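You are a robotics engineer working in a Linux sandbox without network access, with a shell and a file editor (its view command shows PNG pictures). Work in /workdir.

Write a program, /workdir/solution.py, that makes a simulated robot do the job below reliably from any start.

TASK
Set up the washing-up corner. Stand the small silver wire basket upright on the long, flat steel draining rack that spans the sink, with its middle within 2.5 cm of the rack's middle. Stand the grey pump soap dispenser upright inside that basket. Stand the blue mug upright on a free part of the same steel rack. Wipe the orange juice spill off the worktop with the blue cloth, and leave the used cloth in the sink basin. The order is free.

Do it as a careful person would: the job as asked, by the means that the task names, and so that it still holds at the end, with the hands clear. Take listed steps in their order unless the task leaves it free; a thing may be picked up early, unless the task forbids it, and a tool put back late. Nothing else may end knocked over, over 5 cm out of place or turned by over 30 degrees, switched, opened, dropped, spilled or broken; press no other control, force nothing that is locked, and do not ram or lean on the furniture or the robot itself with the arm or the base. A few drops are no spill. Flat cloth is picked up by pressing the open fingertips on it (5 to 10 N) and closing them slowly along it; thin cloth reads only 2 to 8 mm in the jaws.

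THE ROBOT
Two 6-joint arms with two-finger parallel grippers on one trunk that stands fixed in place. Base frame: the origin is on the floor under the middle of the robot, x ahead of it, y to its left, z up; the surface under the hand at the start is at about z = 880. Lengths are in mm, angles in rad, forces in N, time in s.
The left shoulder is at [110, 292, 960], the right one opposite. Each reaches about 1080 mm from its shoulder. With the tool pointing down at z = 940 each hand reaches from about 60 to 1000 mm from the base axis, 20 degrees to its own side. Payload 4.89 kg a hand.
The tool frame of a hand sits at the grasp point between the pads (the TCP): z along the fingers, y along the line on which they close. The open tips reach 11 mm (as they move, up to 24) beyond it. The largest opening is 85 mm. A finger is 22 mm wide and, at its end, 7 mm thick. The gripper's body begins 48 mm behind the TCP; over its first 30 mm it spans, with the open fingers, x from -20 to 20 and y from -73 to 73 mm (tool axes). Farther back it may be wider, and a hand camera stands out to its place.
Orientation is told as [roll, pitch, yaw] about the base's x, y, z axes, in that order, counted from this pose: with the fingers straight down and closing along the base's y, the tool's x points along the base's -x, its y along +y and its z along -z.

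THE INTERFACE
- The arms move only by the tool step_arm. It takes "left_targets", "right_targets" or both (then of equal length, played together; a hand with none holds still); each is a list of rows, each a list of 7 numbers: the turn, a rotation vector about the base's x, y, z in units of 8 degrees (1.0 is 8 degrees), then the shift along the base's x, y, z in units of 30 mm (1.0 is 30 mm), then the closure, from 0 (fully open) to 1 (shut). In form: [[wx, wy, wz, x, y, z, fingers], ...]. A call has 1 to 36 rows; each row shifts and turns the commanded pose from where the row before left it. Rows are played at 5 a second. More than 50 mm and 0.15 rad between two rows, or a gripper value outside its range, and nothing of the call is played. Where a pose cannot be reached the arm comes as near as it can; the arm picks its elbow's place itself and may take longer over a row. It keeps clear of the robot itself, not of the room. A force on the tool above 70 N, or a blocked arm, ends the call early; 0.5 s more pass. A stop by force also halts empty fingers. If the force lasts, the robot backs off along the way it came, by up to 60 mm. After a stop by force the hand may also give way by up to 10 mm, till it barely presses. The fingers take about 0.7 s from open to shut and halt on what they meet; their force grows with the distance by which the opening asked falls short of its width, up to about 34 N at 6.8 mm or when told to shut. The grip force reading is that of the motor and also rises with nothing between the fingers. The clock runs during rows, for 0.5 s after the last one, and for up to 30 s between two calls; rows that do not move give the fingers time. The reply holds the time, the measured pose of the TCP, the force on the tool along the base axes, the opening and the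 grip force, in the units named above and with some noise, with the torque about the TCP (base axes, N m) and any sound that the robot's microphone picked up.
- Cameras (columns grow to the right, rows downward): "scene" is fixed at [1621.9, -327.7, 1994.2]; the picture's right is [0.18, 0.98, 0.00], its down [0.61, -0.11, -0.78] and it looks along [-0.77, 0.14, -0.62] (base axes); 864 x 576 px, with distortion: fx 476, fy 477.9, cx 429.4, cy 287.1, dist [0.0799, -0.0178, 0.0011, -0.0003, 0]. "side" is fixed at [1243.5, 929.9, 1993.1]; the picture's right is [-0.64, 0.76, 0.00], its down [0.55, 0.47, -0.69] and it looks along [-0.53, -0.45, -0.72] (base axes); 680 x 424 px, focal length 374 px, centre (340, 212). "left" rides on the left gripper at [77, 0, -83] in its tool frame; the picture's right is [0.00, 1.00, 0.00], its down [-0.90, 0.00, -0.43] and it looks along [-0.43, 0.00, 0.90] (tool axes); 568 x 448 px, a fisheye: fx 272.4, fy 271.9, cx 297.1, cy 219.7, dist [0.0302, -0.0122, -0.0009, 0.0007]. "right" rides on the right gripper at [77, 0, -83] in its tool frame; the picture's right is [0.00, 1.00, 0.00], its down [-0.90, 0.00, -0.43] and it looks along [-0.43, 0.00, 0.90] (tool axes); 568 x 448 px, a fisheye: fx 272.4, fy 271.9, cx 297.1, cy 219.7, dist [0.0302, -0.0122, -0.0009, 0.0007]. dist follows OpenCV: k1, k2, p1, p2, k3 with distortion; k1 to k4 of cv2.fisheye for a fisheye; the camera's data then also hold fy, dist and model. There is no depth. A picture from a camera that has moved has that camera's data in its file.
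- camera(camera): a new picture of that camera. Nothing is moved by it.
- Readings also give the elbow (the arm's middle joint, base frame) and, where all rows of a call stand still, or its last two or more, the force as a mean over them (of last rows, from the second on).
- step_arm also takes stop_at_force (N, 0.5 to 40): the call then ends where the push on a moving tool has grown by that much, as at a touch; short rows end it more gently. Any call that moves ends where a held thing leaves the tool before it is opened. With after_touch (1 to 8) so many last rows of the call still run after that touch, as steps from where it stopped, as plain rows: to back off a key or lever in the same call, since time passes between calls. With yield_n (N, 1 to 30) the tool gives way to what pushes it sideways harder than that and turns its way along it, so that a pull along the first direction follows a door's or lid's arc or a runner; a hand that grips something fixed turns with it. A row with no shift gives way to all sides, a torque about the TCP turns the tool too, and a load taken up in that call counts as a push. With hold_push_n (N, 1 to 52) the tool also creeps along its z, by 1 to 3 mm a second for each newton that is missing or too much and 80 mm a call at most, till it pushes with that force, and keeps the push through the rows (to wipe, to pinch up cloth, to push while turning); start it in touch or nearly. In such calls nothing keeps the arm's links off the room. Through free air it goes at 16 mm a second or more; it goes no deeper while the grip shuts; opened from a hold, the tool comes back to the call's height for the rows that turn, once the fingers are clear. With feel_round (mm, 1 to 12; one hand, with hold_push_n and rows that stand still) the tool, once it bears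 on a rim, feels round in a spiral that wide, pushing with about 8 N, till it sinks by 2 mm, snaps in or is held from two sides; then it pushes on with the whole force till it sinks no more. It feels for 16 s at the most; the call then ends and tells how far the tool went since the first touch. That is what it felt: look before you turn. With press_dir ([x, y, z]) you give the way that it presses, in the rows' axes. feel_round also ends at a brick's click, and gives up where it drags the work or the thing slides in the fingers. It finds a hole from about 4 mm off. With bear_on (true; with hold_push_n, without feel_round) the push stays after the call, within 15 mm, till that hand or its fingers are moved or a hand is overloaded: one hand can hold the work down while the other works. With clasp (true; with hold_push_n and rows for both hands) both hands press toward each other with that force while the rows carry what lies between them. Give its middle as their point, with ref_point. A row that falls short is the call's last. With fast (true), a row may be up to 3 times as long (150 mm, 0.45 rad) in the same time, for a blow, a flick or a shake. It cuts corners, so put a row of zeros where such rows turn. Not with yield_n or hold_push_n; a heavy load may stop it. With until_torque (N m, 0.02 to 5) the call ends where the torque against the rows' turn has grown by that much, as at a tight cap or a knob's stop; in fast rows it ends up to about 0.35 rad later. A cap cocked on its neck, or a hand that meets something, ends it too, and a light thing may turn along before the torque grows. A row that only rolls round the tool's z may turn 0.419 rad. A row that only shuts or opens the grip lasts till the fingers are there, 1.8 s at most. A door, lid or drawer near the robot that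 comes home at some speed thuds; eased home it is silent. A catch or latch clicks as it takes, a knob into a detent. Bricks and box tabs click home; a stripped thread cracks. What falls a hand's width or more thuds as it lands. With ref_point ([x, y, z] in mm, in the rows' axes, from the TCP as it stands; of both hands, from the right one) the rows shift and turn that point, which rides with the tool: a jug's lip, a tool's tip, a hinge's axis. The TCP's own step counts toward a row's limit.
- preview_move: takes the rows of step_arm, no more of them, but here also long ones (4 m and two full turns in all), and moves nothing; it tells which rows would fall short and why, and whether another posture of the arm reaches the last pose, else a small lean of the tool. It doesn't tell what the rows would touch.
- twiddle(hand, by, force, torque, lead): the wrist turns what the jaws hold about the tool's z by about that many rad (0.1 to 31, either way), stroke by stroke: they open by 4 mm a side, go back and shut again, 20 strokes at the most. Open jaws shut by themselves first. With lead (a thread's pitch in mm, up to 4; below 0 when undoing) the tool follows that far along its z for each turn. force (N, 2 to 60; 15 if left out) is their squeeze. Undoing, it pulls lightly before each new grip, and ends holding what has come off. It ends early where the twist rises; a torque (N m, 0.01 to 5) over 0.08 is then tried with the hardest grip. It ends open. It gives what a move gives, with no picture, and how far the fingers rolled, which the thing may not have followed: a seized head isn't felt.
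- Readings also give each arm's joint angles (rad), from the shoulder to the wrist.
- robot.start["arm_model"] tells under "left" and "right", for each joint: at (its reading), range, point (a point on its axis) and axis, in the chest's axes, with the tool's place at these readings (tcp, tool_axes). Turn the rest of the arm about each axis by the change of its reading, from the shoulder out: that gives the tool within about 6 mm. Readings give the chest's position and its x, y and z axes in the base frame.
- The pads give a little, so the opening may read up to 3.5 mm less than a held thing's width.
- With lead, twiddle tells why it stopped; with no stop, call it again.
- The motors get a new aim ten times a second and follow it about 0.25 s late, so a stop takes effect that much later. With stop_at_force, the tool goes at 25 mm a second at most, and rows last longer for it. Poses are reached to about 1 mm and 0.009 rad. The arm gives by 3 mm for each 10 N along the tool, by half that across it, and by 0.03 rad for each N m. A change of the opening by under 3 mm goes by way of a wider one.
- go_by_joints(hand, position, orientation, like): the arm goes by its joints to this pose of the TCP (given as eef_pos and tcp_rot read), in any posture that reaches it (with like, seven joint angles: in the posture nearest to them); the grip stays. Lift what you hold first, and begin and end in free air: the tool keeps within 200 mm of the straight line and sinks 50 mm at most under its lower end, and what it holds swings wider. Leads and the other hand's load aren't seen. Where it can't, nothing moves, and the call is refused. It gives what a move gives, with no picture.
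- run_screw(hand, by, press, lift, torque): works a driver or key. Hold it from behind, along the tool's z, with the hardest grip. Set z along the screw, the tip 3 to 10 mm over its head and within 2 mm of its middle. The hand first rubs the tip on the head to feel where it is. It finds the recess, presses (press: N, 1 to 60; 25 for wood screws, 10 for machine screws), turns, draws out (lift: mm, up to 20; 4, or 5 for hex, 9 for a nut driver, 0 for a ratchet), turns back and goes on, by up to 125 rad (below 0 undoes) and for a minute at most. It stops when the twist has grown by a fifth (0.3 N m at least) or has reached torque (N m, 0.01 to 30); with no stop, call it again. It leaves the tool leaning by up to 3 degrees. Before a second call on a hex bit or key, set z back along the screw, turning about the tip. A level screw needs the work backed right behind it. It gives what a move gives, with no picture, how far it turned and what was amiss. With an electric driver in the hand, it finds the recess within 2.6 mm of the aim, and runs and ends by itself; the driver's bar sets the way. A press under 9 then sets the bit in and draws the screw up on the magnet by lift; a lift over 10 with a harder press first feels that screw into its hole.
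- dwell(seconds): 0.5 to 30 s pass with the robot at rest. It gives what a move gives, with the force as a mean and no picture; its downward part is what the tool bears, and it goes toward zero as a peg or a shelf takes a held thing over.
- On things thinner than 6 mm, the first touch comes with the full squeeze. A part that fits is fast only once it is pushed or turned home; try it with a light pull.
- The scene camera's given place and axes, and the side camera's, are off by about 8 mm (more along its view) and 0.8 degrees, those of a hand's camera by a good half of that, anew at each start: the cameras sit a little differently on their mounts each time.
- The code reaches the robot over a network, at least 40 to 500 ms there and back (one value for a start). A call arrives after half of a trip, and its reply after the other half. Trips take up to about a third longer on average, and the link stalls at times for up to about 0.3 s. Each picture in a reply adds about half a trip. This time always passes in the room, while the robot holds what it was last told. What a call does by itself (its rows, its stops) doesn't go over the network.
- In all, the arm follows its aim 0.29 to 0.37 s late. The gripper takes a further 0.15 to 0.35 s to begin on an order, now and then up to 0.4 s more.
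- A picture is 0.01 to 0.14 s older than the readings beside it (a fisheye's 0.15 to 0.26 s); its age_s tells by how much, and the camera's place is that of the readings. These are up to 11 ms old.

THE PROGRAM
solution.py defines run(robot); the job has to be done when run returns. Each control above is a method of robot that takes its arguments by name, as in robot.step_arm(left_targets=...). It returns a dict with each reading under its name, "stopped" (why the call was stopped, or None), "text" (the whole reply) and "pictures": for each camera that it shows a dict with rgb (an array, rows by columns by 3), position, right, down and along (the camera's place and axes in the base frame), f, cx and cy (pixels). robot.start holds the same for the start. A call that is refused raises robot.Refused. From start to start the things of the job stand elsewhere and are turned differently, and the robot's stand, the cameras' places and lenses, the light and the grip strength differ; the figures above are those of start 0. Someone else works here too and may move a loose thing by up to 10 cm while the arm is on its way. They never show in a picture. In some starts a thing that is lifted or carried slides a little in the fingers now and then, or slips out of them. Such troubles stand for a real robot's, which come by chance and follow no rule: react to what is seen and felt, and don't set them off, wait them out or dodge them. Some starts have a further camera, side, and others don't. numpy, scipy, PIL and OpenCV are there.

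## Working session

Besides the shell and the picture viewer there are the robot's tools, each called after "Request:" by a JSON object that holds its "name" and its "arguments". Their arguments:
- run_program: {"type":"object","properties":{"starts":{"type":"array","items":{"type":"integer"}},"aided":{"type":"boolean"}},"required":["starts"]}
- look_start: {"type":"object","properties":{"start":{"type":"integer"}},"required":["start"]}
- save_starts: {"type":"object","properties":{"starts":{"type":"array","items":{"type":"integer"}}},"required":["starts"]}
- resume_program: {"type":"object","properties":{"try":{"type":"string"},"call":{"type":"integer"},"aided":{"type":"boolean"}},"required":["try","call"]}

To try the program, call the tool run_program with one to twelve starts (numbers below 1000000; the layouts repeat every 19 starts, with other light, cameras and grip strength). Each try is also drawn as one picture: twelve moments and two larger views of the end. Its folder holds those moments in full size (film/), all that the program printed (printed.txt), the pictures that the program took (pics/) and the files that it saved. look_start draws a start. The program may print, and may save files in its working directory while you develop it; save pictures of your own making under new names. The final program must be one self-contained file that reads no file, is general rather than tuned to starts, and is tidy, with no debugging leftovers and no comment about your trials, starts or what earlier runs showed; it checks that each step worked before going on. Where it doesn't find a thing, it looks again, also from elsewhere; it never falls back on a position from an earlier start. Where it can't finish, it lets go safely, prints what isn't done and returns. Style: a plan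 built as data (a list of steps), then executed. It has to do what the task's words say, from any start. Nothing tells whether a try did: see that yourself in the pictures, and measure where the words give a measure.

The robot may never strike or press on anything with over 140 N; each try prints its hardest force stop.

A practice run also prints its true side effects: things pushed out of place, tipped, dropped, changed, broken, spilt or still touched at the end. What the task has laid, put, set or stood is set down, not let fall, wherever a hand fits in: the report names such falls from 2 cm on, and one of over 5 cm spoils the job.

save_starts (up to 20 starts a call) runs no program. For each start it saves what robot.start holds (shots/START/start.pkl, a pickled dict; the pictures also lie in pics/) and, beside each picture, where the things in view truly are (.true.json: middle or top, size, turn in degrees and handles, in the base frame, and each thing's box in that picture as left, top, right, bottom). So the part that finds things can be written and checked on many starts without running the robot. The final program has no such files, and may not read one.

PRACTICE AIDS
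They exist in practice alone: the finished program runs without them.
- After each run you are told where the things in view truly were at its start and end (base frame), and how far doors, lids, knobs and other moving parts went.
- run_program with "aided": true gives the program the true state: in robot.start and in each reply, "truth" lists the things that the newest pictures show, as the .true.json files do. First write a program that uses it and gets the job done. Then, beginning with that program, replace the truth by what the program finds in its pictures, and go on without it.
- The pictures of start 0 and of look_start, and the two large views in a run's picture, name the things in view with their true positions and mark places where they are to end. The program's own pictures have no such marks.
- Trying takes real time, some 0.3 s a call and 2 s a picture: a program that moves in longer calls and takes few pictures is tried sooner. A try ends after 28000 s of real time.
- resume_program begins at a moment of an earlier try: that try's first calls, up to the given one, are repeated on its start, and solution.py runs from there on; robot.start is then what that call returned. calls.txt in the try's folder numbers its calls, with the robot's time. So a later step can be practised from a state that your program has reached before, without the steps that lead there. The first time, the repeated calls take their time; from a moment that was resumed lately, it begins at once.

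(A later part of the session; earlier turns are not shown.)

Request:
{"name": "run_program", "arguments": {"starts": [2,15,12,3,9], "aided": true}}

```text
start 2: the program ran to its end; ended at 91 s after 57 calls; force stops 0; side effects: sponge was pushed out of place; soap bottle/cap is still touched; soap pump is still touched; picture: runs/005_start2/film.png
truly, at the start (base frame, mm): wire sponge basket top [355.0, 125.0, 884.0], turned -90.0 degrees; wire draining rack top [687.0, 545.0, 849.0], turned -90.0 degrees; soap dispenser middle [370.0, 20.0, 959.0], turned -90.0 degrees; mug middle [774.0, 389.0, 927.0], turned -167.0 degrees; dish cloth middle [449.0, -184.0, 896.0], its own corners [[412.0, -139.0, 881.0], [379.0, -215.0, 881.0], [521.0, -233.0, 881.0], [525.0, -63.0, 892.0]], 29% lying open; sink top [590.0, 880.0, 683.0], turned -90.0 degrees; soap pump middle [366.0, 20.0, 1073.0], slid to -0.0 (shut 0.0, open 12.0); pump collar middle [370.0, 20.0, 973.0], turned -90.0 degrees; sponge middle [510.0, 350.0, 896.0]; steel flask middle [867.0, 630.0, 1021.0], turned -89.0 degrees; outer shelf hook middle [837.0, 708.0, 1036.0], slid to 0.0 (shut 0.0, open -15.0); bottle brush middle [553.0, 150.0, 912.0], turned -90.0 degrees; inner shelf hook middle [837.0, 748.0, 1036.0], slid to 0.0 (shut 0.0, open -40.0); dish brush middle [557.0, -180.0, 900.0], turned -91.0 degrees; spout seal middle [878.0, 743.0, 1027.0], turned -90.0 degrees; scouring pad middle [645.0, 245.0, 885.0], turned -86.0 degrees
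truly, at the end (base frame, mm): wire sponge basket top [749.0, 596.0, 858.0], turned -7.0 degrees; wire draining rack top [688.0, 585.0, 849.0], turned -96.0 degrees; soap dispenser middle [708.0, 542.0, 971.0], turned 21.0 degrees; mug middle [774.0, 389.0, 927.0], turned -167.0 degrees; dish cloth middle [449.0, -184.0, 896.0], its own corners [[412.0, -139.0, 881.0], [379.0, -215.0, 881.0], [521.0, -233.0, 881.0], [525.0, -63.0, 892.0]], 29% lying open; sink top [590.0, 880.0, 683.0], turned -90.0 degrees; soap pump middle [709.0, 541.0, 1084.0], slid to -0.0 (shut 0.0, open 12.0); pump collar middle [708.0, 543.0, 985.0], turned 21.0 degrees; steel flask middle [867.0, 630.0, 1021.0], turned -89.0 degrees; outer shelf hook middle [837.0, 708.0, 1036.0], slid to 0.0 (shut 0.0, open -15.0); sponge middle [620.0, 561.0, 876.0]; inner shelf hook middle [837.0, 748.0, 1036.0], slid to 0.0 (shut 0.0, open -40.0); bottle holder middle [929.0, 593.0, 981.0], slid to 0.1 (shut 0.0, open 350.0); spout seal middle [878.0, 743.0, 1027.0], turned -90.0 degrees; sealing ring middle [885.0, 741.0, 1024.0], turned -90.0 degrees; green spout cover middle [830.0, 846.0, 1057.0], turned to 175.9 degrees (shut 0.0, open 176.0)
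truly, parts that move: soap pump slides from 0 (shut) to 12 (open) mm: -0 at the start, -0 to -0 on the way, -0 at the end; outer shelf hook slides from 0 (shut) to -15 (open) mm: 0 at the start, 0 to 0 on the way, 0 at the end; inner shelf hook slides from 0 (shut) to -40 (open) mm: 0 at the start, 0 to 0 on the way, 0 at the end; yellow cover release button slides from 0 (shut) to 3 (open) mm: -0 at the start, -0 to -0 on the way, -0 at the end; green spout cover turns from 0 (shut) to 176 (open) degrees: 175.9 at the start, 175.9 to 175.9 on the way, 175.9 at the end; bottle holder slides from 0 (shut) to 350 (open) mm: 0.1 at the start, 0.1 to 0.1 on the way, 0.1 at the end; yellow spout cover turns from 0 (shut) to 176 (open) degrees: -0 at the start, -0 to -0 on the way, -0 at the end; spray bottle trigger turns from 0 (shut) to 20 (open) degrees: -0 at the start, -0 to -0 on the way, -0 at the end
0, 20.0, 959.0] -90.0 0
left t 66.5 cmd [ 370.    90.7 1063.7] at [ 369.    91.9 1065.3] [0.004, -0.787, -1.581] F [-0.6  0.3  0. ] T [-0.02, -0.01, -0.04] w 85.1 0.2 []
    T soap dispenser [370.0, 20.0, 959.0] -90.0 0
left t 67.9 cmd [ 370.    83.6 1056.6] at [ 371.2   82.8 1056.1] [0.002, -0.787, -1.571] F [-0.6  0.3  0.1] T [-0.04, 0.0, 0.01] w 85.1 0.0 []
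left t 69.0 cmd [ 370.    83.6 1056.6] at [ 370.2   82.9 1056.2] [0.004, -0.787, -1.571] F [ 0.1 -0.2  0.2] T [0.01, -0.01, 0.0] w 85.1 0.2 []
left t 73.5 cmd [370.  20. 993.] at [370.7  20.1 993.1] [-0.01, -0.787, -1.562] F [ 0.6 -0.3  0. ] T [0.0, 0.04, 0.02] w 85.1 0.0 []
    T soap dispenser [370.0, 20.0, 959.0] -90.0 0
left t 75.8 cmd [370.  20. 993.] at [370.6  20.1 993.3] [-0.009, -0.787, -1.564] F [-0.2  0.4 -0.7] T [-0.01, -0.04, 0.0] w 60.4 30.5 []
    T soap dispenser [371.0, 17.0, 959.0] -90.0 0
left t 77.7 cmd [ 370.   20. 1018.] at [ 369.7   20.3 1018.2] [0.003, -0.785, -1.573] F [ 0.1  0.1 -1.7] T [0.0, -0.01, 0.01] w 59.8 30.3 []
    T soap dispenser [370.0, 18.0, 984.0] -90.0 0
left t 80.2 cmd [ 370.   20. 1063.] at [ 370.3   19.  1063.2] [0.0, -0.782, -1.569] F [-0.6  0.2  1.2] T [-0.01, 0.06, 0.02] w 28.3 30.9 []
    T soap dispenser [368.0, 16.0, 960.0] -69.0 1
left t 84.2 cmd [ 537.  395. 1085.] at [ 538.6  397.  1083.9] [-0.002, -0.78, -0.787] F [ 0.4 -0.4 -3.3] T [0.01, 0.01, 0.0] w 28.3 31.1 []
    T soap dispenser [538.0, 394.0, 980.0] -25.0 1
left t 86.8 cmd [ 707.  545. 1085.] at [ 705.3  542.3 1086.2] [0.007, -0.793, -0.003] F [-0.5 -0.2 -2.9] T [-0.02, 0.0, -0.03] w 28.3 30.6 []
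    T soap dispenser [708.0, 541.0, 983.0] 21.0 1
left t 87.8 cmd [ 707.  545. 1085.] at [ 706.7  546.2 1084.4] [-0.009, -0.786, 0.007] F [ 0.4  0.5 -2.7] T [0.0, 0.02, 0.02] w 28.3 30.4 []
left t 88.9 cmd [ 707.  545. 1085.] at [ 706.4  544.7 1084.9] [0.004, -0.782, -0.002] F [-0.2  0.2 -3.7] T [0.01, 0.03, -0.01] w 28.3 31.1 []
STOP stopped in row 3 (left hand): the force on the tool changed by as much as was asked; the commanded pose now lies on the row's line, as far along as the tool got
left t 91.0 cmd [ 705.9  544.4 1074.2] at [ 705.9  544.4 1074.2] [-0.002, -0.784, 0.0] F [ 0.1 -1.5 -0.5] T [-0.09, 0.0, -0.03] w 28.3 30.4 ["stopped in row 3 (left hand): the force on the tool changed by as much as was asked; the commanded pose now lies on the row's line, as far along as the tool got"]
    T soap dispenser [708.0, 542.0, 971.0] 21.0 1
    T wire sponge basket [749.0, 596.0, 858.0] -7.0 None

start 15: the program ran to its end; ended at 96 s after 57 calls; force stops 0; side effects: soap bottle is still touched; picture: runs/005_start15/film.png
truly, at the start (base frame, mm): wire sponge basket top [334.0, 107.0, 884.0], turned -90.0 degrees; wire draining rack top [687.0, 545.0, 849.0], turned -90.0 degrees; soap dispenser middle [370.0, 20.0, 959.0], turned -90.0 degrees; mug middle [770.0, 302.0, 927.0], turned -90.0 degrees; dish cloth middle [449.0, -184.0, 896.0], its own corners [[412.0, -139.0, 881.0], [379.0, -215.0, 881.0], [521.0, -233.0, 881.0], [525.0, -63.0, 892.0]], 29% lying open; sink top [590.0, 880.0, 683.0], turned -90.0 degrees; soap pump middle [366.0, 20.0, 1073.0], slid to -0.0 (shut 0.0, open 12.0); pump collar middle [370.0, 20.0, 973.0], turned -90.0 degrees; bottle brush middle [553.0, 150.0, 912.0], turned -90.0 degrees; sponge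 middle [510.0, 350.0, 896.0]; dish brush middle [557.0, -180.0, 900.0], turned -91.0 degrees; side plate middle [690.0, 60.0, 890.0], turned -90.0 degrees; scouring pad middle [645.0, 245.0, 885.0], turned -86.0 degrees; spray bottle trigger middle [879.0, 66.0, 1105.0], turned to -0.0 degrees (shut 0.0, open 20.0); tumbler middle [692.0, -300.0, 950.0], turned -90.0 degrees; yellow cover release button middle [844.0, 237.0, 1078.0], slid to -0.0 (shut 0.0, open 3.0)
truly, at the end (base frame, mm): wire sponge basket top [719.0, 548.0, 860.0], turned -27.0 degrees; wire draining rack top [687.0, 545.0, 849.0], turned -90.0 degrees; soap dispenser middle [648.0, 542.0, 983.0], turned 0.0 degrees; mug middle [770.0, 302.0, 927.0], turned -90.0 degrees; dish cloth middle [449.0, -184.0, 896.0], its own corners [[412.0, -139.0, 881.0], [379.0, -215.0, 881.0], [521.0, -233.0, 881.0], [525.0, -63.0, 892.0]], 29% lying open; sink top [590.0, 880.0, 683.0], turned -90.0 degrees; pump collar middle [654.0, 542.0, 996.0], turned 0.0 degrees; soap pump middle [702.0, 539.0, 1083.0], slid to -0.0 (shut 0.0, open 12.0); steel flask middle [867.0, 630.0, 1021.0], turned -89.0 degrees; outer shelf hook middle [837.0, 708.0, 1036.0], slid to 0.0 (shut 0.0, open -15.0); bottle holder middle [929.0, 593.0, 981.0], slid to 0.1 (shut 0.0, open 350.0); inner shelf hook middle [837.0, 748.0, 1036.0], slid to 0.0 (shut 0.0, open -40.0); spout seal middle [878.0, 743.0, 1027.0], turned -90.0 degrees; sealing ring middle [885.0, 741.0, 1024.0], turned -90.0 degrees; sponge middle [510.0, 350.0, 896.0]; green spout cover middle [830.0, 846.0, 1057.0], turned to 175.9 degrees (shut 0.0, open 176.0)
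truly, parts that move: soap pump slides from 0 (shut) to 12 (open) mm: -0 at the start, -0 to -0 on the way, -0 at the end; spray bottle trigger turns from 0 (shut) to 20 (open) degrees: -0 at the start, -0 to -0 on the way, -0 at the end; yellow cover release button slides from 0 (shut) to 3 (open) mm: -0 at the start, -0 to -0 on the way, -0 at the end; outer shelf hook slides from 0 (shut) to -15 (open) mm: 0 at the start, 0 to 0 on the way, 0 at the end; inner shelf hook slides from 0 (shut) to -40 (open) mm: 0 at the start, 0 to 0 on the way, 0 at the end; green spout cover turns from 0 (shut) to 176 (open) degrees: 175.9 at the start, 175.9 to 175.9 on the way, 175.9 at the end; yellow spout cover turns from 0 (shut) to 176 (open) degrees: -0 at the start, -0 to -0 on the way, -0 at the end; bottle holder slides from 0 (shut) to 350 (open) mm: 0.1 at the start, 0.1 to 0.1 on the way, 0.1 at the end
0 0
left t 69.4 cmd [ 370.    90.7 1063.7] at [ 372.6   90.3 1063.4] [-0.005, -0.785, -1.569] F [-0.1  0.4  0.2] T [-0.03, 0.01, -0.01] w 85.2 0.0 []
    T soap dispenser [370.0, 20.0, 959.0] -90.0 0
left t 71.0 cmd [ 370.    83.6 1056.6] at [ 369.7   83.6 1056.7] [-0.005, -0.785, -1.569] F [-0.4 -0.1  0.4] T [0.0, 0.01, -0.01] w 85.2 0.0 []
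left t 72.1 cmd [ 370.    83.6 1056.6] at [ 369.4   83.7 1056.5] [0.009, -0.789, -1.571] F [ 0.5  0.3 -0.1] T [0.02, -0.02, -0.02] w 85.2 0.0 []
left t 76.7 cmd [370.  20. 993.] at [370.1  20.4 992.5] [0.007, -0.787, -1.578] F [-0.5 -0.2 -0.5] T [0.01, 0.02, -0.01] w 85.2 0.0 []
    T soap dispenser [370.0, 20.0, 959.0] -90.0 0
left t 79.0 cmd [370.  20. 993.] at [370.2  20.4 992.7] [0.003, -0.786, -1.575] F [ 0.2  0.3 -0.2] T [-0.02, -0.03, 0.02] w 61.2 38.7 []
    T soap dispenser [370.0, 19.0, 959.0] -90.0 0
left t 81.0 cmd [ 370.   20. 1018.] at [ 370.    18.8 1018.5] [0.004, -0.784, -1.576] F [-0.6  0.6 -2.6] T [0.02, -0.02, 0.03] w 61.2 38.4 []
    T soap dispenser [370.0, 17.0, 985.0] -90.0 0
left t 83.3 cmd [ 370.   20. 1063.] at [ 370.5   20.2 1063.1] [-0.005, -0.791, -1.566] F [ 0.4  0.3 -2.4] T [-0.14, -0.02, 0.04] w 58.1 38.5 []
    T soap dispenser [371.0, 59.0, 993.0] -91.0 13
left t 87.5 cmd [ 537.  395. 1085.] at [ 535.7  398.8 1085.2] [-0.005, -0.782, -0.777] F [-0.1 -0.6 -1.9] T [-0.06, -0.1, -0.01] w 58.1 38.9 []
    T soap dispenser [509.0, 424.0, 1016.0] -45.0 12
left t 90.1 cmd [ 697.  542. 1085.] at [ 697.1  538.9 1088.1] [0.001, -0.771, -0.009] F [-1.6 -1.9  1.6] T [0.03, 0.22, 0.1] w 58.1 38.9 []
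    T soap dispenser [658.0, 539.0, 1020.0] -1.0 14
left t 91.2 cmd [ 697.  542. 1085.] at [ 696.8  540.9 1087.4] [-0.005, -0.794, 0.009] F [ 1.1 -4.5  8.5] T [-0.21, 0.14, 0.11] w 58.1 39.2 []
left t 92.3 cmd [ 697.  542. 1085.] at [ 697.4  541.8 1085.4] [-0.01, -0.791, 0.007] F [ 0.2 -4.5  7. ] T [-0.31, 0.16, 0.15] w 58.1 39.4 []
STOP stopped in row 6 (left hand): the force on the tool changed by as much as was asked; the commanded pose now lies on the row's line, as far along as the tool got
left t 95.8 cmd [ 697.7  542.5 1038.9] at [ 697.7  542.5 1038.9] [0.005, -0.789, -0.004] F [ 0.7  0.4 -2.6] T [0.0, -0.19, 0.03] w 58.1 38.8 ["stopped in row 6 (left hand): the force on the tool changed by as much as was asked; the commanded pose now lies on the row's line, as far along as the tool got"]
    T soap dispenser [648.0, 542.0, 983.0] 0.0 29
    T wire sponge basket [719.0, 548.0, 860.0] -27.0 None

start 12: the program ran to its end; ended at 155 s after 83 calls; force stops 0; side effects: none; picture: runs/005_start12/film.png
truly, at the start (base frame, mm): wire sponge basket top [354.0, 123.0, 884.0], turned -90.0 degrees; wire draining rack top [687.0, 545.0, 849.0], turned -90.0 degrees; soap dispenser middle [370.0, 20.0, 959.0], turned -90.0 degrees; mug middle [836.0, 379.0, 927.0], turned -138.0 degrees; dish cloth middle [449.0, -184.0, 896.0], its own corners [[412.0, -139.0, 881.0], [379.0, -215.0, 881.0], [521.0, -233.0, 881.0], [525.0, -63.0, 892.0]], 29% lying open; sink top [590.0, 880.0, 683.0], turned -90.0 degrees; soap pump middle [366.0, 20.0, 1073.0], slid to -0.0 (shut 0.0, open 12.0); pump collar middle [370.0, 20.0, 973.0], turned -90.0 degrees; sponge middle [510.0, 350.0, 896.0]; steel flask middle [867.0, 630.0, 1021.0], turned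 -89.0 degrees; bottle brush middle [553.0, 150.0, 912.0], turned -90.0 degrees; outer shelf hook middle [837.0, 708.0, 1036.0], slid to 0.0 (shut 0.0, open -15.0); scouring pad middle [645.0, 245.0, 885.0], turned -86.0 degrees; inner shelf hook middle [837.0, 748.0, 1036.0], slid to 0.0 (shut 0.0, open -40.0); side plate middle [690.0, 60.0, 890.0], turned -90.0 degrees; bottle holder middle [929.0, 593.0, 981.0], slid to 0.1 (shut 0.0, open 350.0)
truly, at the end (base frame, mm): wire sponge basket top [721.0, 546.0, 854.0], turned 0.0 degrees; wire draining rack top [687.0, 545.0, 849.0], turned -90.0 degrees; soap dispenser middle [715.0, 545.0, 934.0], turned 0.0 degrees; mug middle [515.0, 534.0, 897.0], turned -138.0 degrees; dish cloth middle [449.0, -184.0, 896.0], its own corners [[412.0, -139.0, 881.0], [379.0, -215.0, 881.0], [521.0, -233.0, 881.0], [525.0, -63.0, 892.0]], 29% lying open; sink top [590.0, 880.0, 683.0], turned -90.0 degrees; soap pump middle [715.0, 541.0, 1048.0], slid to -0.0 (shut 0.0, open 12.0); pump collar middle [715.0, 545.0, 948.0], turned 0.0 degrees; sponge middle [510.0, 350.0, 896.0]; steel flask middle [867.0, 630.0, 1021.0], turned -89.0 degrees; outer shelf hook middle [837.0, 708.0, 1036.0], slid to 0.0 (shut 0.0, open -15.0); inner shelf hook middle [837.0, 748.0, 1036.0], slid to 0.0 (shut 0.0, open -40.0); scouring pad middle [645.0, 245.0, 885.0], turned -86.0 degrees; spout seal middle [878.0, 743.0, 1027.0], turned -90.0 degrees; sealing ring middle [885.0, 741.0, 1024.0], turned -90.0 degrees; green spout cover middle [830.0, 846.0, 1057.0], turned to 175.9 degrees (shut 0.0, open 176.0)
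truly, parts that move: soap pump slides from 0 (shut) to 12 (open) mm: -0 at the start, -0 to -0 on the way, -0 at the end; outer shelf hook slides from 0 (shut) to -15 (open) mm: 0 at the start, 0 to 0 on the way, 0 at the end; inner shelf hook slides from 0 (shut) to -40 (open) mm: 0 at the start, 0 to 0 on the way, 0 at the end; bottle holder slides from 0 (shut) to 350 (open) mm: 0.1 at the start, 0.1 to 0.1 on the way, 0.1 at the end; yellow spout cover turns from 0 (shut) to 176 (open) degrees: -0 at the start, -0 to -0 on the way, -0 at the end; green spout cover turns from 0 (shut) to 176 (open) degrees: 175.9 at the start, 175.9 to 175.9 on the way, 175.9 at the end; spray bottle trigger turns from 0 (shut) to 20 (open) degrees: -0 at the start, -0 to -0 on the way, -0 at the end; yellow cover release button slides from 0 (shut) to 3 (open) mm: -0 at the start, -0 to -0 on the way, -0 at the end
50.7  389.9 1030.3] [-0.003, -0.003, 0.0] F [ 0.  -1.2  0.8] T [0.03, 0.03, -0.01] w 85.3 0.0 []
    T mug [836.0, 379.0, 927.0] -138.0 0
left t 126.1 cmd [ 850.1  391.7 1000. ] at [ 849.9  392.8 1001.7] [0.003, -0.004, 0.0] F [ 0.8 -0.7  0.5] T [0.0, -0.03, 0.0] w 85.3 0.1 []
left t 127.4 cmd [ 850.1  391.7 1000. ] at [850.  391.8 999.6] [-0.003, -0.003, 0.0] F [-0.7 -2.1  0.6] T [-0.02, -0.01, -0.01] w 85.3 0.0 []
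left t 131.3 cmd [850.1 391.7 945. ] at [848.  391.8 944.6] [0.006, 0.007, 0.0] F [-1.   0.3 -0.4] T [-0.02, 0.0, -0.02] w 85.3 0.2 []
    T mug [836.0, 379.0, 927.0] -138.0 0
left t 133.5 cmd [850.1 391.7 945. ] at [847.9 391.4 944.8] [0.002, 0.007, 0.0] F [0.2 0.1 2.8] T [0.01, 0.03, 0.0] w 78.9 27.9 []
    T mug [836.0, 379.0, 927.0] -138.0 0
left t 135.8 cmd [850.1 391.7 965. ] at [850.8 391.4 963.8] [0.001, 0.0, 0.0] F [-0.5 -0.1 -4.1] T [0.01, 0.0, -0.03] w 78.9 27.9 []
    T mug [839.0, 379.0, 946.0] -138.0 0
left t 137.5 cmd [850.1 391.7 995. ] at [849.9 391.7 995.4] [0.003, -0.001, 0.0] F [ 0.   0.3 -3. ] T [0.01, -0.02, 0.0] w 78.9 27.6 []
    T mug [838.0, 380.0, 978.0] -138.0 0
left t 141.4 cmd [527. 445. 995.] at [527.5 446.9 993.5] [-0.007, 0.002, 0.0] F [ 0.  -0.2 -3.4] T [0.02, 0.01, 0.0] w 78.9 27.6 []
    T mug [515.0, 435.0, 976.0] -138.0 1
left t 143.3 cmd [527. 545. 985.] at [527.5 540.8 984.4] [0.0, 0.002, -0.002] F [-0.4 -0.4 -2.7] T [0.03, -0.02, -0.04] w 78.9 27.5 []
    T mug [515.0, 529.0, 967.0] -138.0 0
left t 144.7 cmd [527. 545. 960.] at [528.5 545.8 960.1] [0.0, -0.009, -0.002] F [ 0.2  0.2 -3.7] T [-0.02, 0.0, 0.0] w 78.9 27.8 []
    T mug [516.0, 534.0, 943.0] -138.0 1
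STOP stopped in row 12 (left hand): the force on the tool changed by as much as was asked; the commanded pose now lies on the row's line, as far along as the tool got
left t 148.9 cmd [526.9 546.4 915. ] at [526.9 546.4 915. ] [0.0, 0.0, 0.0] F [-0.1  0.1 -2.9] T [0.01, -0.06, 0.04] w 78.9 27.8 ["stopped in row 12 (left hand): the force on the tool changed by as much as was asked; the commanded pose now lies on the row's line, as far along as the tool got"]
    T mug [514.0, 534.0, 898.0] -138.0 0
left t 150.5 cmd [526.9 546.4 915. ] at [526.9 546.4 915.1] [0.0, 0.0, -0.002] F [ 0.   0.8 -0.3] T [-0.02, 0.01, -0.02] w 85.1 0.0 []
    T mug [515.0, 534.0, 897.0] -138.0 0
left t 153.8 cmd [ 527.  545. 1150.] at [ 528.   545.8 1150. ] [0.004, 0.005, 0.009] F [-0.1 -0.6 -0.1] T [0.0, 0.02, 0.02] w 85.1 0.0 []
    T mug [515.0, 534.0, 897.0] -138.0 0

start 3: the program ran to its end; ended at 147 s after 83 calls; force stops 0; side effects: none; picture: runs/005_start3/film.png
truly, at the start (base frame, mm): wire sponge basket top [448.0, 140.0, 884.0], turned -90.0 degrees; wire draining rack top [786.0, 545.0, 849.0], turned -90.0 degrees; soap dispenser middle [470.0, 20.0, 959.0], turned -90.0 degrees; mug middle [933.0, 376.0, 927.0], turned 180.0 degrees; dish cloth middle [549.0, -184.0, 896.0], its own corners [[512.0, -139.0, 881.0], [479.0, -215.0, 881.0], [621.0, -233.0, 881.0], [625.0, -63.0, 892.0]], 29% lying open; sink top [690.0, 880.0, 683.0], turned -90.0 degrees; soap pump middle [466.0, 20.0, 1073.0], slid to -0.0 (shut 0.0, open 12.0); pump collar middle [470.0, 20.0, 973.0], turned -90.0 degrees; sponge middle [610.0, 350.0, 896.0]; bottle brush middle [653.0, 150.0, 912.0], turned -90.0 degrees; dish brush middle [657.0, -180.0, 900.0], turned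 -91.0 degrees; side plate middle [790.0, 60.0, 890.0], turned -90.0 degrees
truly, at the end (base frame, mm): wire sponge basket top [820.0, 544.0, 854.0], turned 0.0 degrees; wire draining rack top [787.0, 545.0, 849.0], turned -90.0 degrees; soap dispenser middle [809.0, 544.0, 934.0], turned 0.0 degrees; mug middle [611.0, 546.0, 897.0], turned 180.0 degrees; dish cloth middle [549.0, -184.0, 896.0], its own corners [[512.0, -139.0, 881.0], [479.0, -215.0, 881.0], [621.0, -233.0, 881.0], [625.0, -63.0, 892.0]], 29% lying open; sink top [690.0, 880.0, 683.0], turned -90.0 degrees; soap pump middle [809.0, 539.0, 1048.0], slid to -0.0 (shut 0.0, open 12.0); pump collar middle [809.0, 544.0, 948.0], turned 0.0 degrees; sponge middle [610.0, 350.0, 896.0]; steel flask middle [967.0, 630.0, 1021.0], turned -89.0 degrees; outer shelf hook middle [936.0, 708.0, 1036.0], slid to 0.0 (shut 0.0, open -15.0); inner shelf hook middle [936.0, 748.0, 1036.0], slid to 0.0 (shut 0.0, open -40.0); scouring pad middle [745.0, 245.0, 885.0], turned -86.0 degrees; spout seal middle [978.0, 743.0, 1027.0], turned -90.0 degrees; sealing ring middle [984.0, 741.0, 1024.0], turned -90.0 degrees; green spout cover middle [930.0, 847.0, 1057.0], turned to 175.9 degrees (shut 0.0, open 176.0)
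truly, parts that move: soap pump slides from 0 (shut) to 12 (open) mm: -0 at the start, -0 to -0 on the way, -0 at the end; yellow cover release button slides from 0 (shut) to 3 (open) mm: -0 at the start, -0 to -0 on the way, -0 at the end; yellow spout cover turns from 0 (shut) to 176 (open) degrees: -0 at the start, -0 to -0 on the way, -0 at the end; outer shelf hook slides from 0 (shut) to -15 (open) mm: 0 at the start, 0 to 0 on the way, 0 at the end; inner shelf hook slides from 0 (shut) to -40 (open) mm: 0 at the start, 0 to 0 on the way, 0 at the end; bottle holder slides from 0 (shut) to 350 (open) mm: 0.1 at the start, 0.1 to 0.1 on the way, 0.1 at the end; spray bottle trigger turns from 0 (shut) to 20 (open) degrees: -0 at the start, -0 to -0 on the way, -0 at the end; green spout cover turns from 0 (shut) to 176 (open) degrees: 175.9 at the start, 175.9 to 175.9 on the way, 175.9 at the end
 reach, approached as far as the arm can: row 1 (row 1: joint 3 at its end (1 is at the shoulder); short by 11.0 mm and 0.0 rad)']
left t 123.9 cmd [952. 376. 945.] at [949.  371.  945.2] [0.003, 0.004, 0.0] F [0.3 0.2 0.5] T [0.03, -0.01, 0.01] w 85.1 0.1 []
    T mug [933.0, 375.0, 927.0] 180.0 0
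left t 126.3 cmd [952. 376. 945.] at [948.6 371.3 945.7] [0.003, 0.0, -0.002] F [0.2 2.  2.8] T [0.12, 0.15, -0.06] w 76.8 41.6 []
    T mug [933.0, 371.0, 928.0] 180.0 0
left t 128.3 cmd [952. 376. 965.] at [952.3 376.1 956.1] [0.0, -0.007, -0.002] F [-0.1  0.6 -3.6] T [-0.02, -0.02, -0.01] w 76.8 40.7 ['left hand out of reach, approached as far as the arm can: row 3 (row 3: joint 3 at its end (1 is at the shoulder); short by 8.0 mm and 0.0 rad)']
    T mug [937.0, 376.0, 938.0] 180.0 1
left t 129.8 cmd [952. 376. 995.] at [949.4 375.4 968.8] [0.0, -0.011, 0.007] F [-0.9  0.4 -3. ] T [-0.03, 0.0, -0.01] w 76.8 41.0 ['left hand out of reach, approached as far as the arm can: row 2 (row 2: joint 3 at its end (1 is at the shoulder); short by 14.0 mm and 0.0 rad)']
    T mug [934.0, 375.0, 951.0] -180.0 1
left t 134.0 cmd [626. 445. 995.] at [626.5 444.7 995.5] [-0.004, -0.002, 0.0] F [-0.5  0.  -2.8] T [0.02, -0.04, -0.01] w 76.8 41.1 []
    T mug [611.0, 445.0, 977.0] 180.0 0
left t 136.6 cmd [626. 545. 985.] at [626.3 544.3 984.5] [0.0, 0.003, -0.002] F [-0.7 -0.3 -3.1] T [0.02, -0.02, 0.02] w 76.8 41.2 []
    T mug [611.0, 544.0, 967.0] 180.0 0
left t 137.9 cmd [626. 545. 960.] at [625.  546.1 959.9] [0.007, -0.003, -0.002] F [-0.5  0.5 -3. ] T [0.01, -0.06, 0.0] w 76.8 41.0 []
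    T mug [610.0, 546.0, 942.0] 180.0 0
STOP stopped in row 11 (left hand): the force on the tool changed by as much as was asked; the commanded pose now lies on the row's line, as far along as the tool got
left t 141.5 cmd [626.7 545.7 915.6] at [626.7 545.7 915.6] [0.002, 0.004, -0.002] F [-0.7 -0.7 -1.6] T [0.0, 0.02, -0.02] w 76.8 41.6 ["stopped in row 11 (left hand): the force on the tool changed by as much as was asked; the commanded pose now lies on the row's line, as far along as the tool got"]
    T mug [611.0, 546.0, 898.0] 180.0 0
left t 143.1 cmd [626.7 545.7 915.6] at [626.1 546.8 915.8] [0.0, 0.002, -0.002] F [-0.1  0.2  0.7] T [0.0, 0.03, 0.06] w 85.1 0.1 []
    T mug [611.0, 546.0, 897.0] 180.0 0
left t 146.2 cmd [ 626.  545. 1150.] at [ 626.6  543.6 1147.2] [0.0, 0.002, -0.002] F [ 0.3 -0.3  0. ] T [0.0, 0.01, -0.02] w 85.1 0.0 []
    T mug [611.0, 546.0, 897.0] 180.0 0

start 9: the program ran to its end; ended at 144 s after 83 calls; force stops 0; side effects: none; picture: runs/005_start9/film.png
truly, at the start (base frame, mm): wire sponge basket top [320.0, 108.0, 884.0], turned -90.0 degrees; wire draining rack top [687.0, 545.0, 849.0], turned -90.0 degrees; soap dispenser middle [370.0, 20.0, 959.0], turned -90.0 degrees; mug middle [770.0, 302.0, 927.0], turned -90.0 degrees; dish cloth middle [449.0, -184.0, 896.0], its own corners [[412.0, -139.0, 881.0], [379.0, -215.0, 881.0], [521.0, -233.0, 881.0], [525.0, -63.0, 892.0]], 29% lying open; sink top [590.0, 880.0, 683.0], turned -90.0 degrees; soap pump middle [366.0, 20.0, 1073.0], slid to -0.0 (shut 0.0, open 12.0); pump collar middle [370.0, 20.0, 973.0], turned -90.0 degrees; sponge middle [510.0, 350.0, 896.0]; dish brush middle [557.0, -180.0, 900.0], turned -91.0 degrees; bottle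 brush middle [553.0, 150.0, 912.0], turned -90.0 degrees; scouring pad middle [645.0, 245.0, 885.0], turned -86.0 degrees; side plate middle [690.0, 60.0, 890.0], turned -90.0 degrees; tumbler middle [692.0, -300.0, 950.0], turned -90.0 degrees; spray bottle trigger middle [879.0, 66.0, 1105.0], turned to -0.0 degrees (shut 0.0, open 20.0); dish rack middle [775.0, -260.0, 943.0], turned -90.0 degrees
truly, at the end (base frame, mm): wire sponge basket top [724.0, 544.0, 854.0], turned 0.0 degrees; wire draining rack top [687.0, 545.0, 849.0], turned -90.0 degrees; soap dispenser middle [709.0, 545.0, 934.0], turned 0.0 degrees; mug middle [528.0, 523.0, 897.0], turned -90.0 degrees; dish cloth middle [449.0, -184.0, 896.0], its own corners [[412.0, -139.0, 881.0], [379.0, -215.0, 881.0], [521.0, -233.0, 881.0], [525.0, -63.0, 892.0]], 29% lying open; sink top [590.0, 880.0, 683.0], turned -90.0 degrees; soap pump middle [709.0, 541.0, 1048.0], slid to -0.0 (shut 0.0, open 12.0); pump collar middle [709.0, 545.0, 948.0], turned 0.0 degrees; sponge middle [510.0, 350.0, 896.0]; steel flask middle [867.0, 630.0, 1021.0], turned -89.0 degrees; outer shelf hook middle [837.0, 708.0, 1036.0], slid to 0.0 (shut 0.0, open -15.0); inner shelf hook middle [837.0, 748.0, 1036.0], slid to 0.0 (shut 0.0, open -40.0); spout seal middle [878.0, 743.0, 1027.0], turned -90.0 degrees; scouring pad middle [645.0, 245.0, 885.0], turned -86.0 degrees; sealing ring middle [885.0, 741.0, 1024.0], turned -90.0 degrees; green spout cover middle [830.0, 846.0, 1057.0], turned to 175.9 degrees (shut 0.0, open 176.0)
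truly, parts that move: soap pump slides from 0 (shut) to 12 (open) mm: -0 at the start, -0 to -0 on the way, -0 at the end; spray bottle trigger turns from 0 (shut) to 20 (open) degrees: -0 at the start, -0 to -0 on the way, -0 at the end; outer shelf hook slides from 0 (shut) to -15 (open) mm: 0 at the start, 0 to 0 on the way, 0 at the end; inner shelf hook slides from 0 (shut) to -40 (open) mm: 0 at the start, 0 to 0 on the way, 0 at the end; green spout cover turns from 0 (shut) to 176 (open) degrees: 175.9 at the start, 175.9 to 175.9 on the way, 175.9 at the end; yellow spout cover turns from 0 (shut) to 176 (open) degrees: -0 at the start, -0 to -0 on the way, -0 at the end; bottle holder slides from 0 (shut) to 350 (open) mm: 0.1 at the start, 0.1 to 0.1 on the way, 0.1 at the end; yellow cover release button slides from 0 (shut) to 3 (open) mm: -0 at the start, -0 to -0 on the way, -0 at the end
771.2  318.6 1033.1] [0.0, 0.0, -0.871] F [-0.2  0.1  0.1] T [-0.01, 0.02, -0.01] w 85.2 0.0 []
    T mug [770.0, 302.0, 927.0] -90.0 0
left t 117.2 cmd [ 770.  321. 1000.] at [769.5 322.3 999.5] [-0.002, 0.002, -0.878] F [-0.6 -0.6  0.8] T [0.02, -0.02, 0.01] w 85.2 0.0 []
left t 118.5 cmd [ 770.  321. 1000.] at [770.4 321.5 998.9] [-0.003, 0.002, -0.873] F [-0.4  0.6 -0.3] T [-0.01, 0.02, 0.02] w 85.2 0.1 []
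left t 122.3 cmd [770. 321. 945.] at [770.1 322.2 944.9] [0.005, -0.002, -0.871] F [ 1.1 -0.6 -0.4] T [-0.03, 0.01, -0.03] w 85.2 0.0 []
    T mug [770.0, 302.0, 927.0] -90.0 0
left t 124.5 cmd [770. 321. 945.] at [770.3 322.4 944.7] [0.005, -0.002, -0.871] F [0.3 0.7 0. ] T [-0.05, 0.03, -0.04] w 78.7 31.2 []
    T mug [771.0, 303.0, 928.0] -90.0 0
left t 126.6 cmd [770. 321. 965.] at [769.2 321.2 964. ] [-0.002, 0.003, -0.871] F [ 0.4  0.1 -2.5] T [0.04, 0.01, -0.01] w 78.7 31.4 []
    T mug [770.0, 302.0, 947.0] -90.0 0
left t 128.2 cmd [770. 321. 995.] at [770.3 322.5 993.9] [-0.005, -0.003, -0.871] F [ 0.2 -0.3 -2.9] T [0.0, 0.03, 0.02] w 78.7 31.7 []
    T mug [771.0, 303.0, 977.0] -90.0 1
left t 131.7 cmd [527. 445. 995.] at [528.4 441.5 993.3] [0.002, 0.0, -0.873] F [-0.5 -0.8 -3.3] T [0.0, -0.01, -0.03] w 78.7 32.0 []
    T mug [529.0, 422.0, 976.0] -90.0 0
left t 133.5 cmd [527. 545. 985.] at [525.1 547.2 986.6] [0.002, 0.0, -0.873] F [ 0.3 -1.1 -3.6] T [-0.02, 0.0, 0.04] w 78.7 31.6 []
    T mug [526.0, 528.0, 969.0] -90.0 0
left t 134.9 cmd [527. 545. 960.] at [528.6 544.9 960.5] [0.002, 0.0, -0.873] F [ 0.4 -0.9 -2.9] T [-0.01, 0.01, -0.01] w 78.7 30.9 []
    T mug [530.0, 526.0, 943.0] -90.0 0
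STOP stopped in row 12 (left hand): the force on the tool changed by as much as was asked; the commanded pose now lies on the row's line, as far along as the tool got
left t 138.8 cmd [527.5 542.5 914.4] at [527.5 542.5 914.4] [0.002, 0.0, -0.873] F [ 0.  -0.6 -2.7] T [0.02, 0.0, 0.0] w 78.7 32.0 ["stopped in row 12 (left hand): the force on the tool changed by as much as was asked; the commanded pose now lies on the row's line, as far along as the tool got"]
    T mug [529.0, 523.0, 897.0] -90.0 0
left t 140.4 cmd [527.5 542.5 914.4] at [526.6 542.4 914.9] [0.002, 0.0, -0.873] F [-0.2  0.2  0.1] T [0.0, -0.02, -0.03] w 85.3 0.1 []
    T mug [528.0, 523.0, 897.0] -90.0 0
left t 143.6 cmd [ 527.  545. 1150.] at [ 530.7  548.1 1148.8] [0.002, 0.0, -0.873] F [ 0.6  0.  -0.1] T [0.02, 0.01, -0.05] w 85.3 0.1 []
    T mug [528.0, 523.0, 897.0] -90.0 0
```

```bash
cd /workdir; cat > dev/pl.sh <<'E'
grep -v '^STOP' $1/printed.txt | sed 's/\["stopped in row.*/STOP/; s/cmd \[[^]]*\] at//; s/ T \[[^]]*\]//; s/^left //; s/wire sponge //; s/ \[\]//' | tr '\n' '@' | sed 's/@    T/ |/g' | tr '@' '\n' | tr -s ' ' | cut -c1-220
E
for s in 2 15; do echo == $s; bash dev/pl.sh runs/005_start$s | sed -n 9,25p; done; for s in 12 3 9; do echo == $s; bash dev/pl.sh runs/005_start$s | sed -n '15,17p;21,23p;31,35p;38,40p' | cut -d' ' -f2-5,14-; done
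```

```text
== 2
t 26.4 [ 391.8 159.5 1180.4] [0.002, 0.169, -1.571] F [ 0.1 -0.6 -0.4] w 38.0 0.1 | basket [355.0, 125.0, 884.0] -90.0 None
t 28.1 [ 390.8 160. 1120.4] [-0.004, 0.005, -1.571] F [-0.6 -0.4 -0.8] w 38.0 0.1 | basket [355.0, 125.0, 884.0] -90.0 None
t 29.6 [ 389.1 161.4 1020.3] [0.002, -0.002, -1.571] F [ 1. -0.1 -0.3] w 38.0 0.0 | basket [355.0, 125.0, 884.0] -90.0 None
t 30.8 [ 390.1 160.7 1019.3] [0.002, -0.002, -1.571] F [ 0.1 -0.3 -0.3] w 38.0 0.1
t 31.9 [ 389.1 159.3 1019.8] [0.002, -0.002, -1.571] F [ 0. -0.8 0.1] w 38.0 0.0
t 35.8 [390.2 159.9 953. ] [-0.002, 0.007, -1.571] F [-0.1 -0.7 -0.2] w 38.0 0.0 | basket [355.0, 125.0, 884.0] -90.0 None
t 37.5 [389.7 159.9 954.1] [-0.012, 0.007, -1.571] F [-1.1 -0.2 4.1] w 5.7 29.1 | basket [356.0, 125.0, 884.0] -90.0 None
t 39.4 [389.9 160.1 979. ] [0.011, 0.002, -1.573] F [-0.5 -0.5 -1.2] w 5.7 29.2 | basket [358.0, 125.0, 909.0] -90.0 None
t 41.1 [ 389.6 160.4 1025.9] [-0.004, -0.001, -1.573] F [ 1.4 -0.3 -0.8] w 5.7 28.6 | basket [357.0, 125.0, 956.0] -90.0 None
t 44.8 [ 587.6 444.4 1023.7] [0.0, -0.005, -0.784] F [-0.7 0.7 -0.9] w 5.7 29.1 | basket [590.0, 397.0, 951.0] -45.0 None
t 47.0 [ 685.8 577. 1000.5] [0.002, 0.002, 0.005] F [ 0.4 1. -0.5] w 5.7 29.3 | basket [720.0, 545.0, 927.0] 0.0 None
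t 48.4 [687.3 578.4 965.7] [0.002, 0.002, 0.004] F [-0.5 -0.3 -0.8] w 5.7 28.6 | basket [722.0, 546.0, 892.0] 0.0 None
t 51.5 [687.7 578.6 928.5] [-0.003, -0.003, -0.002] F [ 0.2 -0.7 -0.3] w 5.7 29.1 STOP | basket [722.0, 546.0, 855.0] 0.0 None
t 53.1 [687.7 578.7 928.6] [-0.002, -0.005, -0.002] F [-0.2 -0.3 0.2] w 33.9 0.1 | basket [722.0, 545.0, 854.0] 0.0 None
t 55.4 [ 687.8 578.5 1098.9] [-0.002, -0.005, -0.002] F [-0.6 0.6 -0.4] w 33.9 0.1 | basket [722.0, 545.0, 854.0] 0.0 None
t 57.8 [ 686.8 544. 1120.9] [0.0, 0.267, -0.003] F [ 0. -0.1 0.5] w 85.1 0.1
t 60.2 [ 586.6 514.6 1081.3] [-0.002, -0.262, -0.002] F [ 0.2 -0.1 0.8] w 85.1 0.0
== 15
t 27.9 [ 369.5 142.5 1179.1] [-0.002, 0.173, -1.569] F [1.1 1.2 0.4] w 37.8 0.1 | basket [334.0, 107.0, 884.0] -90.0 None
t 29.6 [ 368.8 142. 1120.3] [0.005, 0.004, -1.576] F [ 1.2 0.3 -0.4] w 37.8 0.2 | basket [334.0, 107.0, 884.0] -90.0 None
t 31.1 [ 369.6 141.5 1020.9] [0.0, -0.003, -1.565] F [-0.2 0.1 0.8] w 37.8 0.0 | basket [334.0, 107.0, 884.0] -90.0 None
t 32.3 [ 369.8 141.7 1020. ] [-0.004, 0.003, -1.575] F [0. 0.2 0.1] w 37.8 0.0
t 33.4 [ 368.4 142. 1020.1] [0.002, -0.005, -1.566] F [-0.4 0.1 -0.5] w 37.8 0.0
t 37.5 [367.6 141.1 952.1] [-0.002, -0.003, -1.574] F [ 0.1 -0.1 0.2] w 37.8 0.1 | basket [334.0, 107.0, 884.0] -90.0 None
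t 39.4 [367.9 141.2 953.6] [-0.007, -0.003, -1.574] F [-1.4 -1.2 4.4] w 5.7 37.9 | basket [334.0, 107.0, 885.0] -90.0 None
t 41.5 [369.6 143.5 979.6] [0.005, 0.0, -1.575] F [ 0.4 0.1 -1.3] w 5.7 37.8 | basket [338.0, 110.0, 910.0] -90.0 None
t 43.1 [ 368.8 141.9 1024.1] [0.004, 0.007, -1.568] F [-0.2 0. -0.8] w 5.7 37.4 | basket [336.0, 114.0, 956.0] -91.0 None
t 47.1 [ 587.2 442.6 1025.9] [-0.003, -0.005, -0.784] F [-0.9 0.1 0.3] w 5.7 36.9 | basket [584.0, 399.0, 958.0] -46.0 None
t 49.4 [ 687.6 580. 1000. ] [0.009, 0.0, 0.0] F [-0.4 -0.1 -0.3] w 2.5 34.2 | basket [712.0, 544.0, 934.0] 0.0 None
t 50.7 [686.1 576.6 964.6] [-0.002, 0.004, -0.002] F [-0.2 0.8 -0.5] w 2.5 33.1 | basket [711.0, 541.0, 899.0] 0.0 None
t 54.3 [687.2 578.1 919.2] [-0.004, 0.004, -0.002] F [ 0.3 0.3 -1.4] w 2.5 34.0 STOP | basket [711.0, 542.0, 854.0] 0.0 None
t 56.1 [688.1 578.7 919.1] [-0.004, 0.004, -0.002] F [-1. 0. -0.3] w 34.0 0.0 | basket [712.0, 542.0, 854.0] 0.0 None
t 58.6 [ 686.4 577.8 1101.1] [-0.004, 0.004, -0.002] F [-0.8 0. -1.1] w 34.0 0.0 | basket [712.0, 542.0, 854.0] 0.0 None
t 60.2 [ 688. 543.7 1119.8] [0.001, 0.255, 0.005] F [0.4 0.3 0.5] w 85.2 0.0
t 62.6 [ 586.7 516.1 1079. ] [0.0, -0.263, 0.0] F [-0.5 -0.2 0.1] w 85.2 0.1
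== 12
44.5 [388. 156.8 953.7] 5.5 26.7 | basket [354.0, 123.0, 884.0] -90.0 None
46.9 [389.7 158.9 978. -1. ] w 5.5 26.3 | basket [358.0, 125.0, 908.0] -90.0 None
48.7 [ 388.6 157.7 ] w 5.5 25.4 | basket [356.0, 123.0, 955.0] -90.0 None
60.8 [687.3 579.3 924.5] w 5.5 26.0 STOP | basket [721.0, 547.0, 855.0] 0.0 None
62.6 [687.3 579.1 924.6] w 34.1 0.1 | basket [721.0, 546.0, 854.0] 0.0 None
65.2 [ 687.3 580. w 34.1 0.0 | basket [721.0, 546.0, 854.0] 0.0 None
88.4 [369.7 23.9 992.3] 61.7 26.9 | soap dispenser [370.0, 20.0, 959.0] -90.0 0
91.3 [ 369.8 19.4 w 58.5 27.2 | soap dispenser [370.0, 14.0, 980.0] -90.0 1
93.1 [ 369.5 19.6 -2.9] w 58.5 27.6 | soap dispenser [369.0, 14.0, 1027.0] -90.0 1
97.7 [ 538.1 396.2 -2.8] w 58.5 27.9 | soap dispenser [542.0, 392.0, 1049.0] -45.0 1
100.3 [ 703.9 543.7 -1.9] w 58.5 27.8 | soap dispenser [709.0, 544.0, 1053.0] 0.0 1
109.4 [708.5 545.1 970.1] 58.5 27.3 STOP | soap dispenser [714.0, 545.0, 934.0] 0.0 1 | basket [721.0, 546.0, 854.0] 0.0 None
112.0 [708.5 545.1 970.4] 85.3 0.1 | soap dispenser [715.0, 545.0, 934.0] 0.0 0
114.0 [ 644.7 547.4 w 85.3 0.0 | soap dispenser [715.0, 545.0, 934.0] 0.0 0
== 3
41.7 [481.9 174.1 953.4] 5.4 39.8 | basket [448.0, 140.0, 884.0] -90.0 None
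43.8 [482.4 175.4 979.5] 5.4 40.1 | basket [451.0, 142.0, 910.0] -90.0 None
45.5 [ 483.2 175.5 -1.2] w 5.4 39.7 | basket [451.0, 141.0, 957.0] -90.0 None
56.5 [785.8 576.4 923.9] 5.4 39.6 STOP | basket [820.0, 544.0, 855.0] 0.0 None
58.3 [785.9 576.6 923.9] 33.9 0.0 | basket [820.0, 544.0, 854.0] 0.0 None
60.8 [ 785.4 579.2 w 33.9 0.0 | basket [820.0, 544.0, 854.0] 0.0 None
81.6 [469.5 22.2 994.3] w 59.3 41.6 | soap dispenser [470.0, 19.0, 959.0] -89.0 0
83.7 [ 469.7 18.2 -2.9] w 59.3 41.5 | soap dispenser [470.0, 15.0, 982.0] -89.0 0
85.5 [ 469. 20.1 -1.8] w 59.3 41.5 | soap dispenser [469.0, 16.0, 1029.0] -90.0 0
89.7 [ 636. 396.5 w 59.3 41.7 | soap dispenser [638.0, 394.0, 1053.0] -44.0 0
92.3 [ 805.4 543.4 w 58.9 40.8 | soap dispenser [809.0, 544.0, 1048.0] 0.0 0
101.3 [805.4 543.4 969.7] 58.9 41.0 STOP | soap dispenser [809.0, 543.0, 934.0] 0.0 0 | basket [820.0, 544.0, 854.0] 0.0 None
103.5 [804.9 542.8 969.7] ] w 85.1 0.1 | soap dispenser [809.0, 544.0, 934.0] 0.0 0
105.5 [ 741.6 544.5 -0.2] w 85.1 0.0 | soap dispenser [809.0, 544.0, 934.0] 0.0 0
== 9
40.8 [355. 141.8 954.3] 5.6 30.1 | basket [321.0, 108.0, 884.0] -90.0 None
42.9 [357. 142.8 980.1] 5.6 29.5 | basket [326.0, 109.0, 909.0] -90.0 None
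44.5 [ 352.6 143.4 -0.8] w 5.6 29.8 | basket [320.0, 110.0, 954.0] -90.0 None
56.0 [690.1 576.7 925.7] 5.6 30.1 STOP | basket [724.0, 544.0, 855.0] 0.0 None
57.6 [690.2 576.9 926. -0.9] w 34.2 0.0 | basket [724.0, 544.0, 854.0] 0.0 None
60.0 [ 686. 577.2 -0.1] w 34.2 0.1 | basket [724.0, 544.0, 854.0] 0.0 None
81.3 [370.1 17.8 994.2] w 70.4 27.1 | soap dispenser [370.0, 19.0, 959.0] -90.0 0
83.6 [ 370.6 21.1 -3.1] w 69.9 27.0 | soap dispenser [370.0, 23.0, 982.0] -90.0 0
85.3 [ 368.8 19.7 -3.3] w 69.9 27.4 | soap dispenser [369.0, 22.0, 1026.0] -90.0 0
89.7 [ 535.4 394.8 -1.6] w 69.9 26.8 | soap dispenser [535.0, 396.0, 1050.0] -45.0 0
92.4 [ 708.8 545.1 ] w 69.9 26.8 | soap dispenser [707.0, 545.0, 1051.0] 0.0 0
101.3 [710.6 543.8 969.8] w 69.7 26.0 STOP | soap dispenser [709.0, 544.0, 934.0] 0.0 0 | basket [724.0, 544.0, 854.0] 0.0 None
103.4 [710.2 543.7 969.8] 85.2 0.2 | soap dispenser [709.0, 545.0, 934.0] 0.0 0
105.6 [ 647.9 543. -0.6] w 85.2 0.1 | soap dispenser [709.0, 545.0, 934.0] 0.0 0
```

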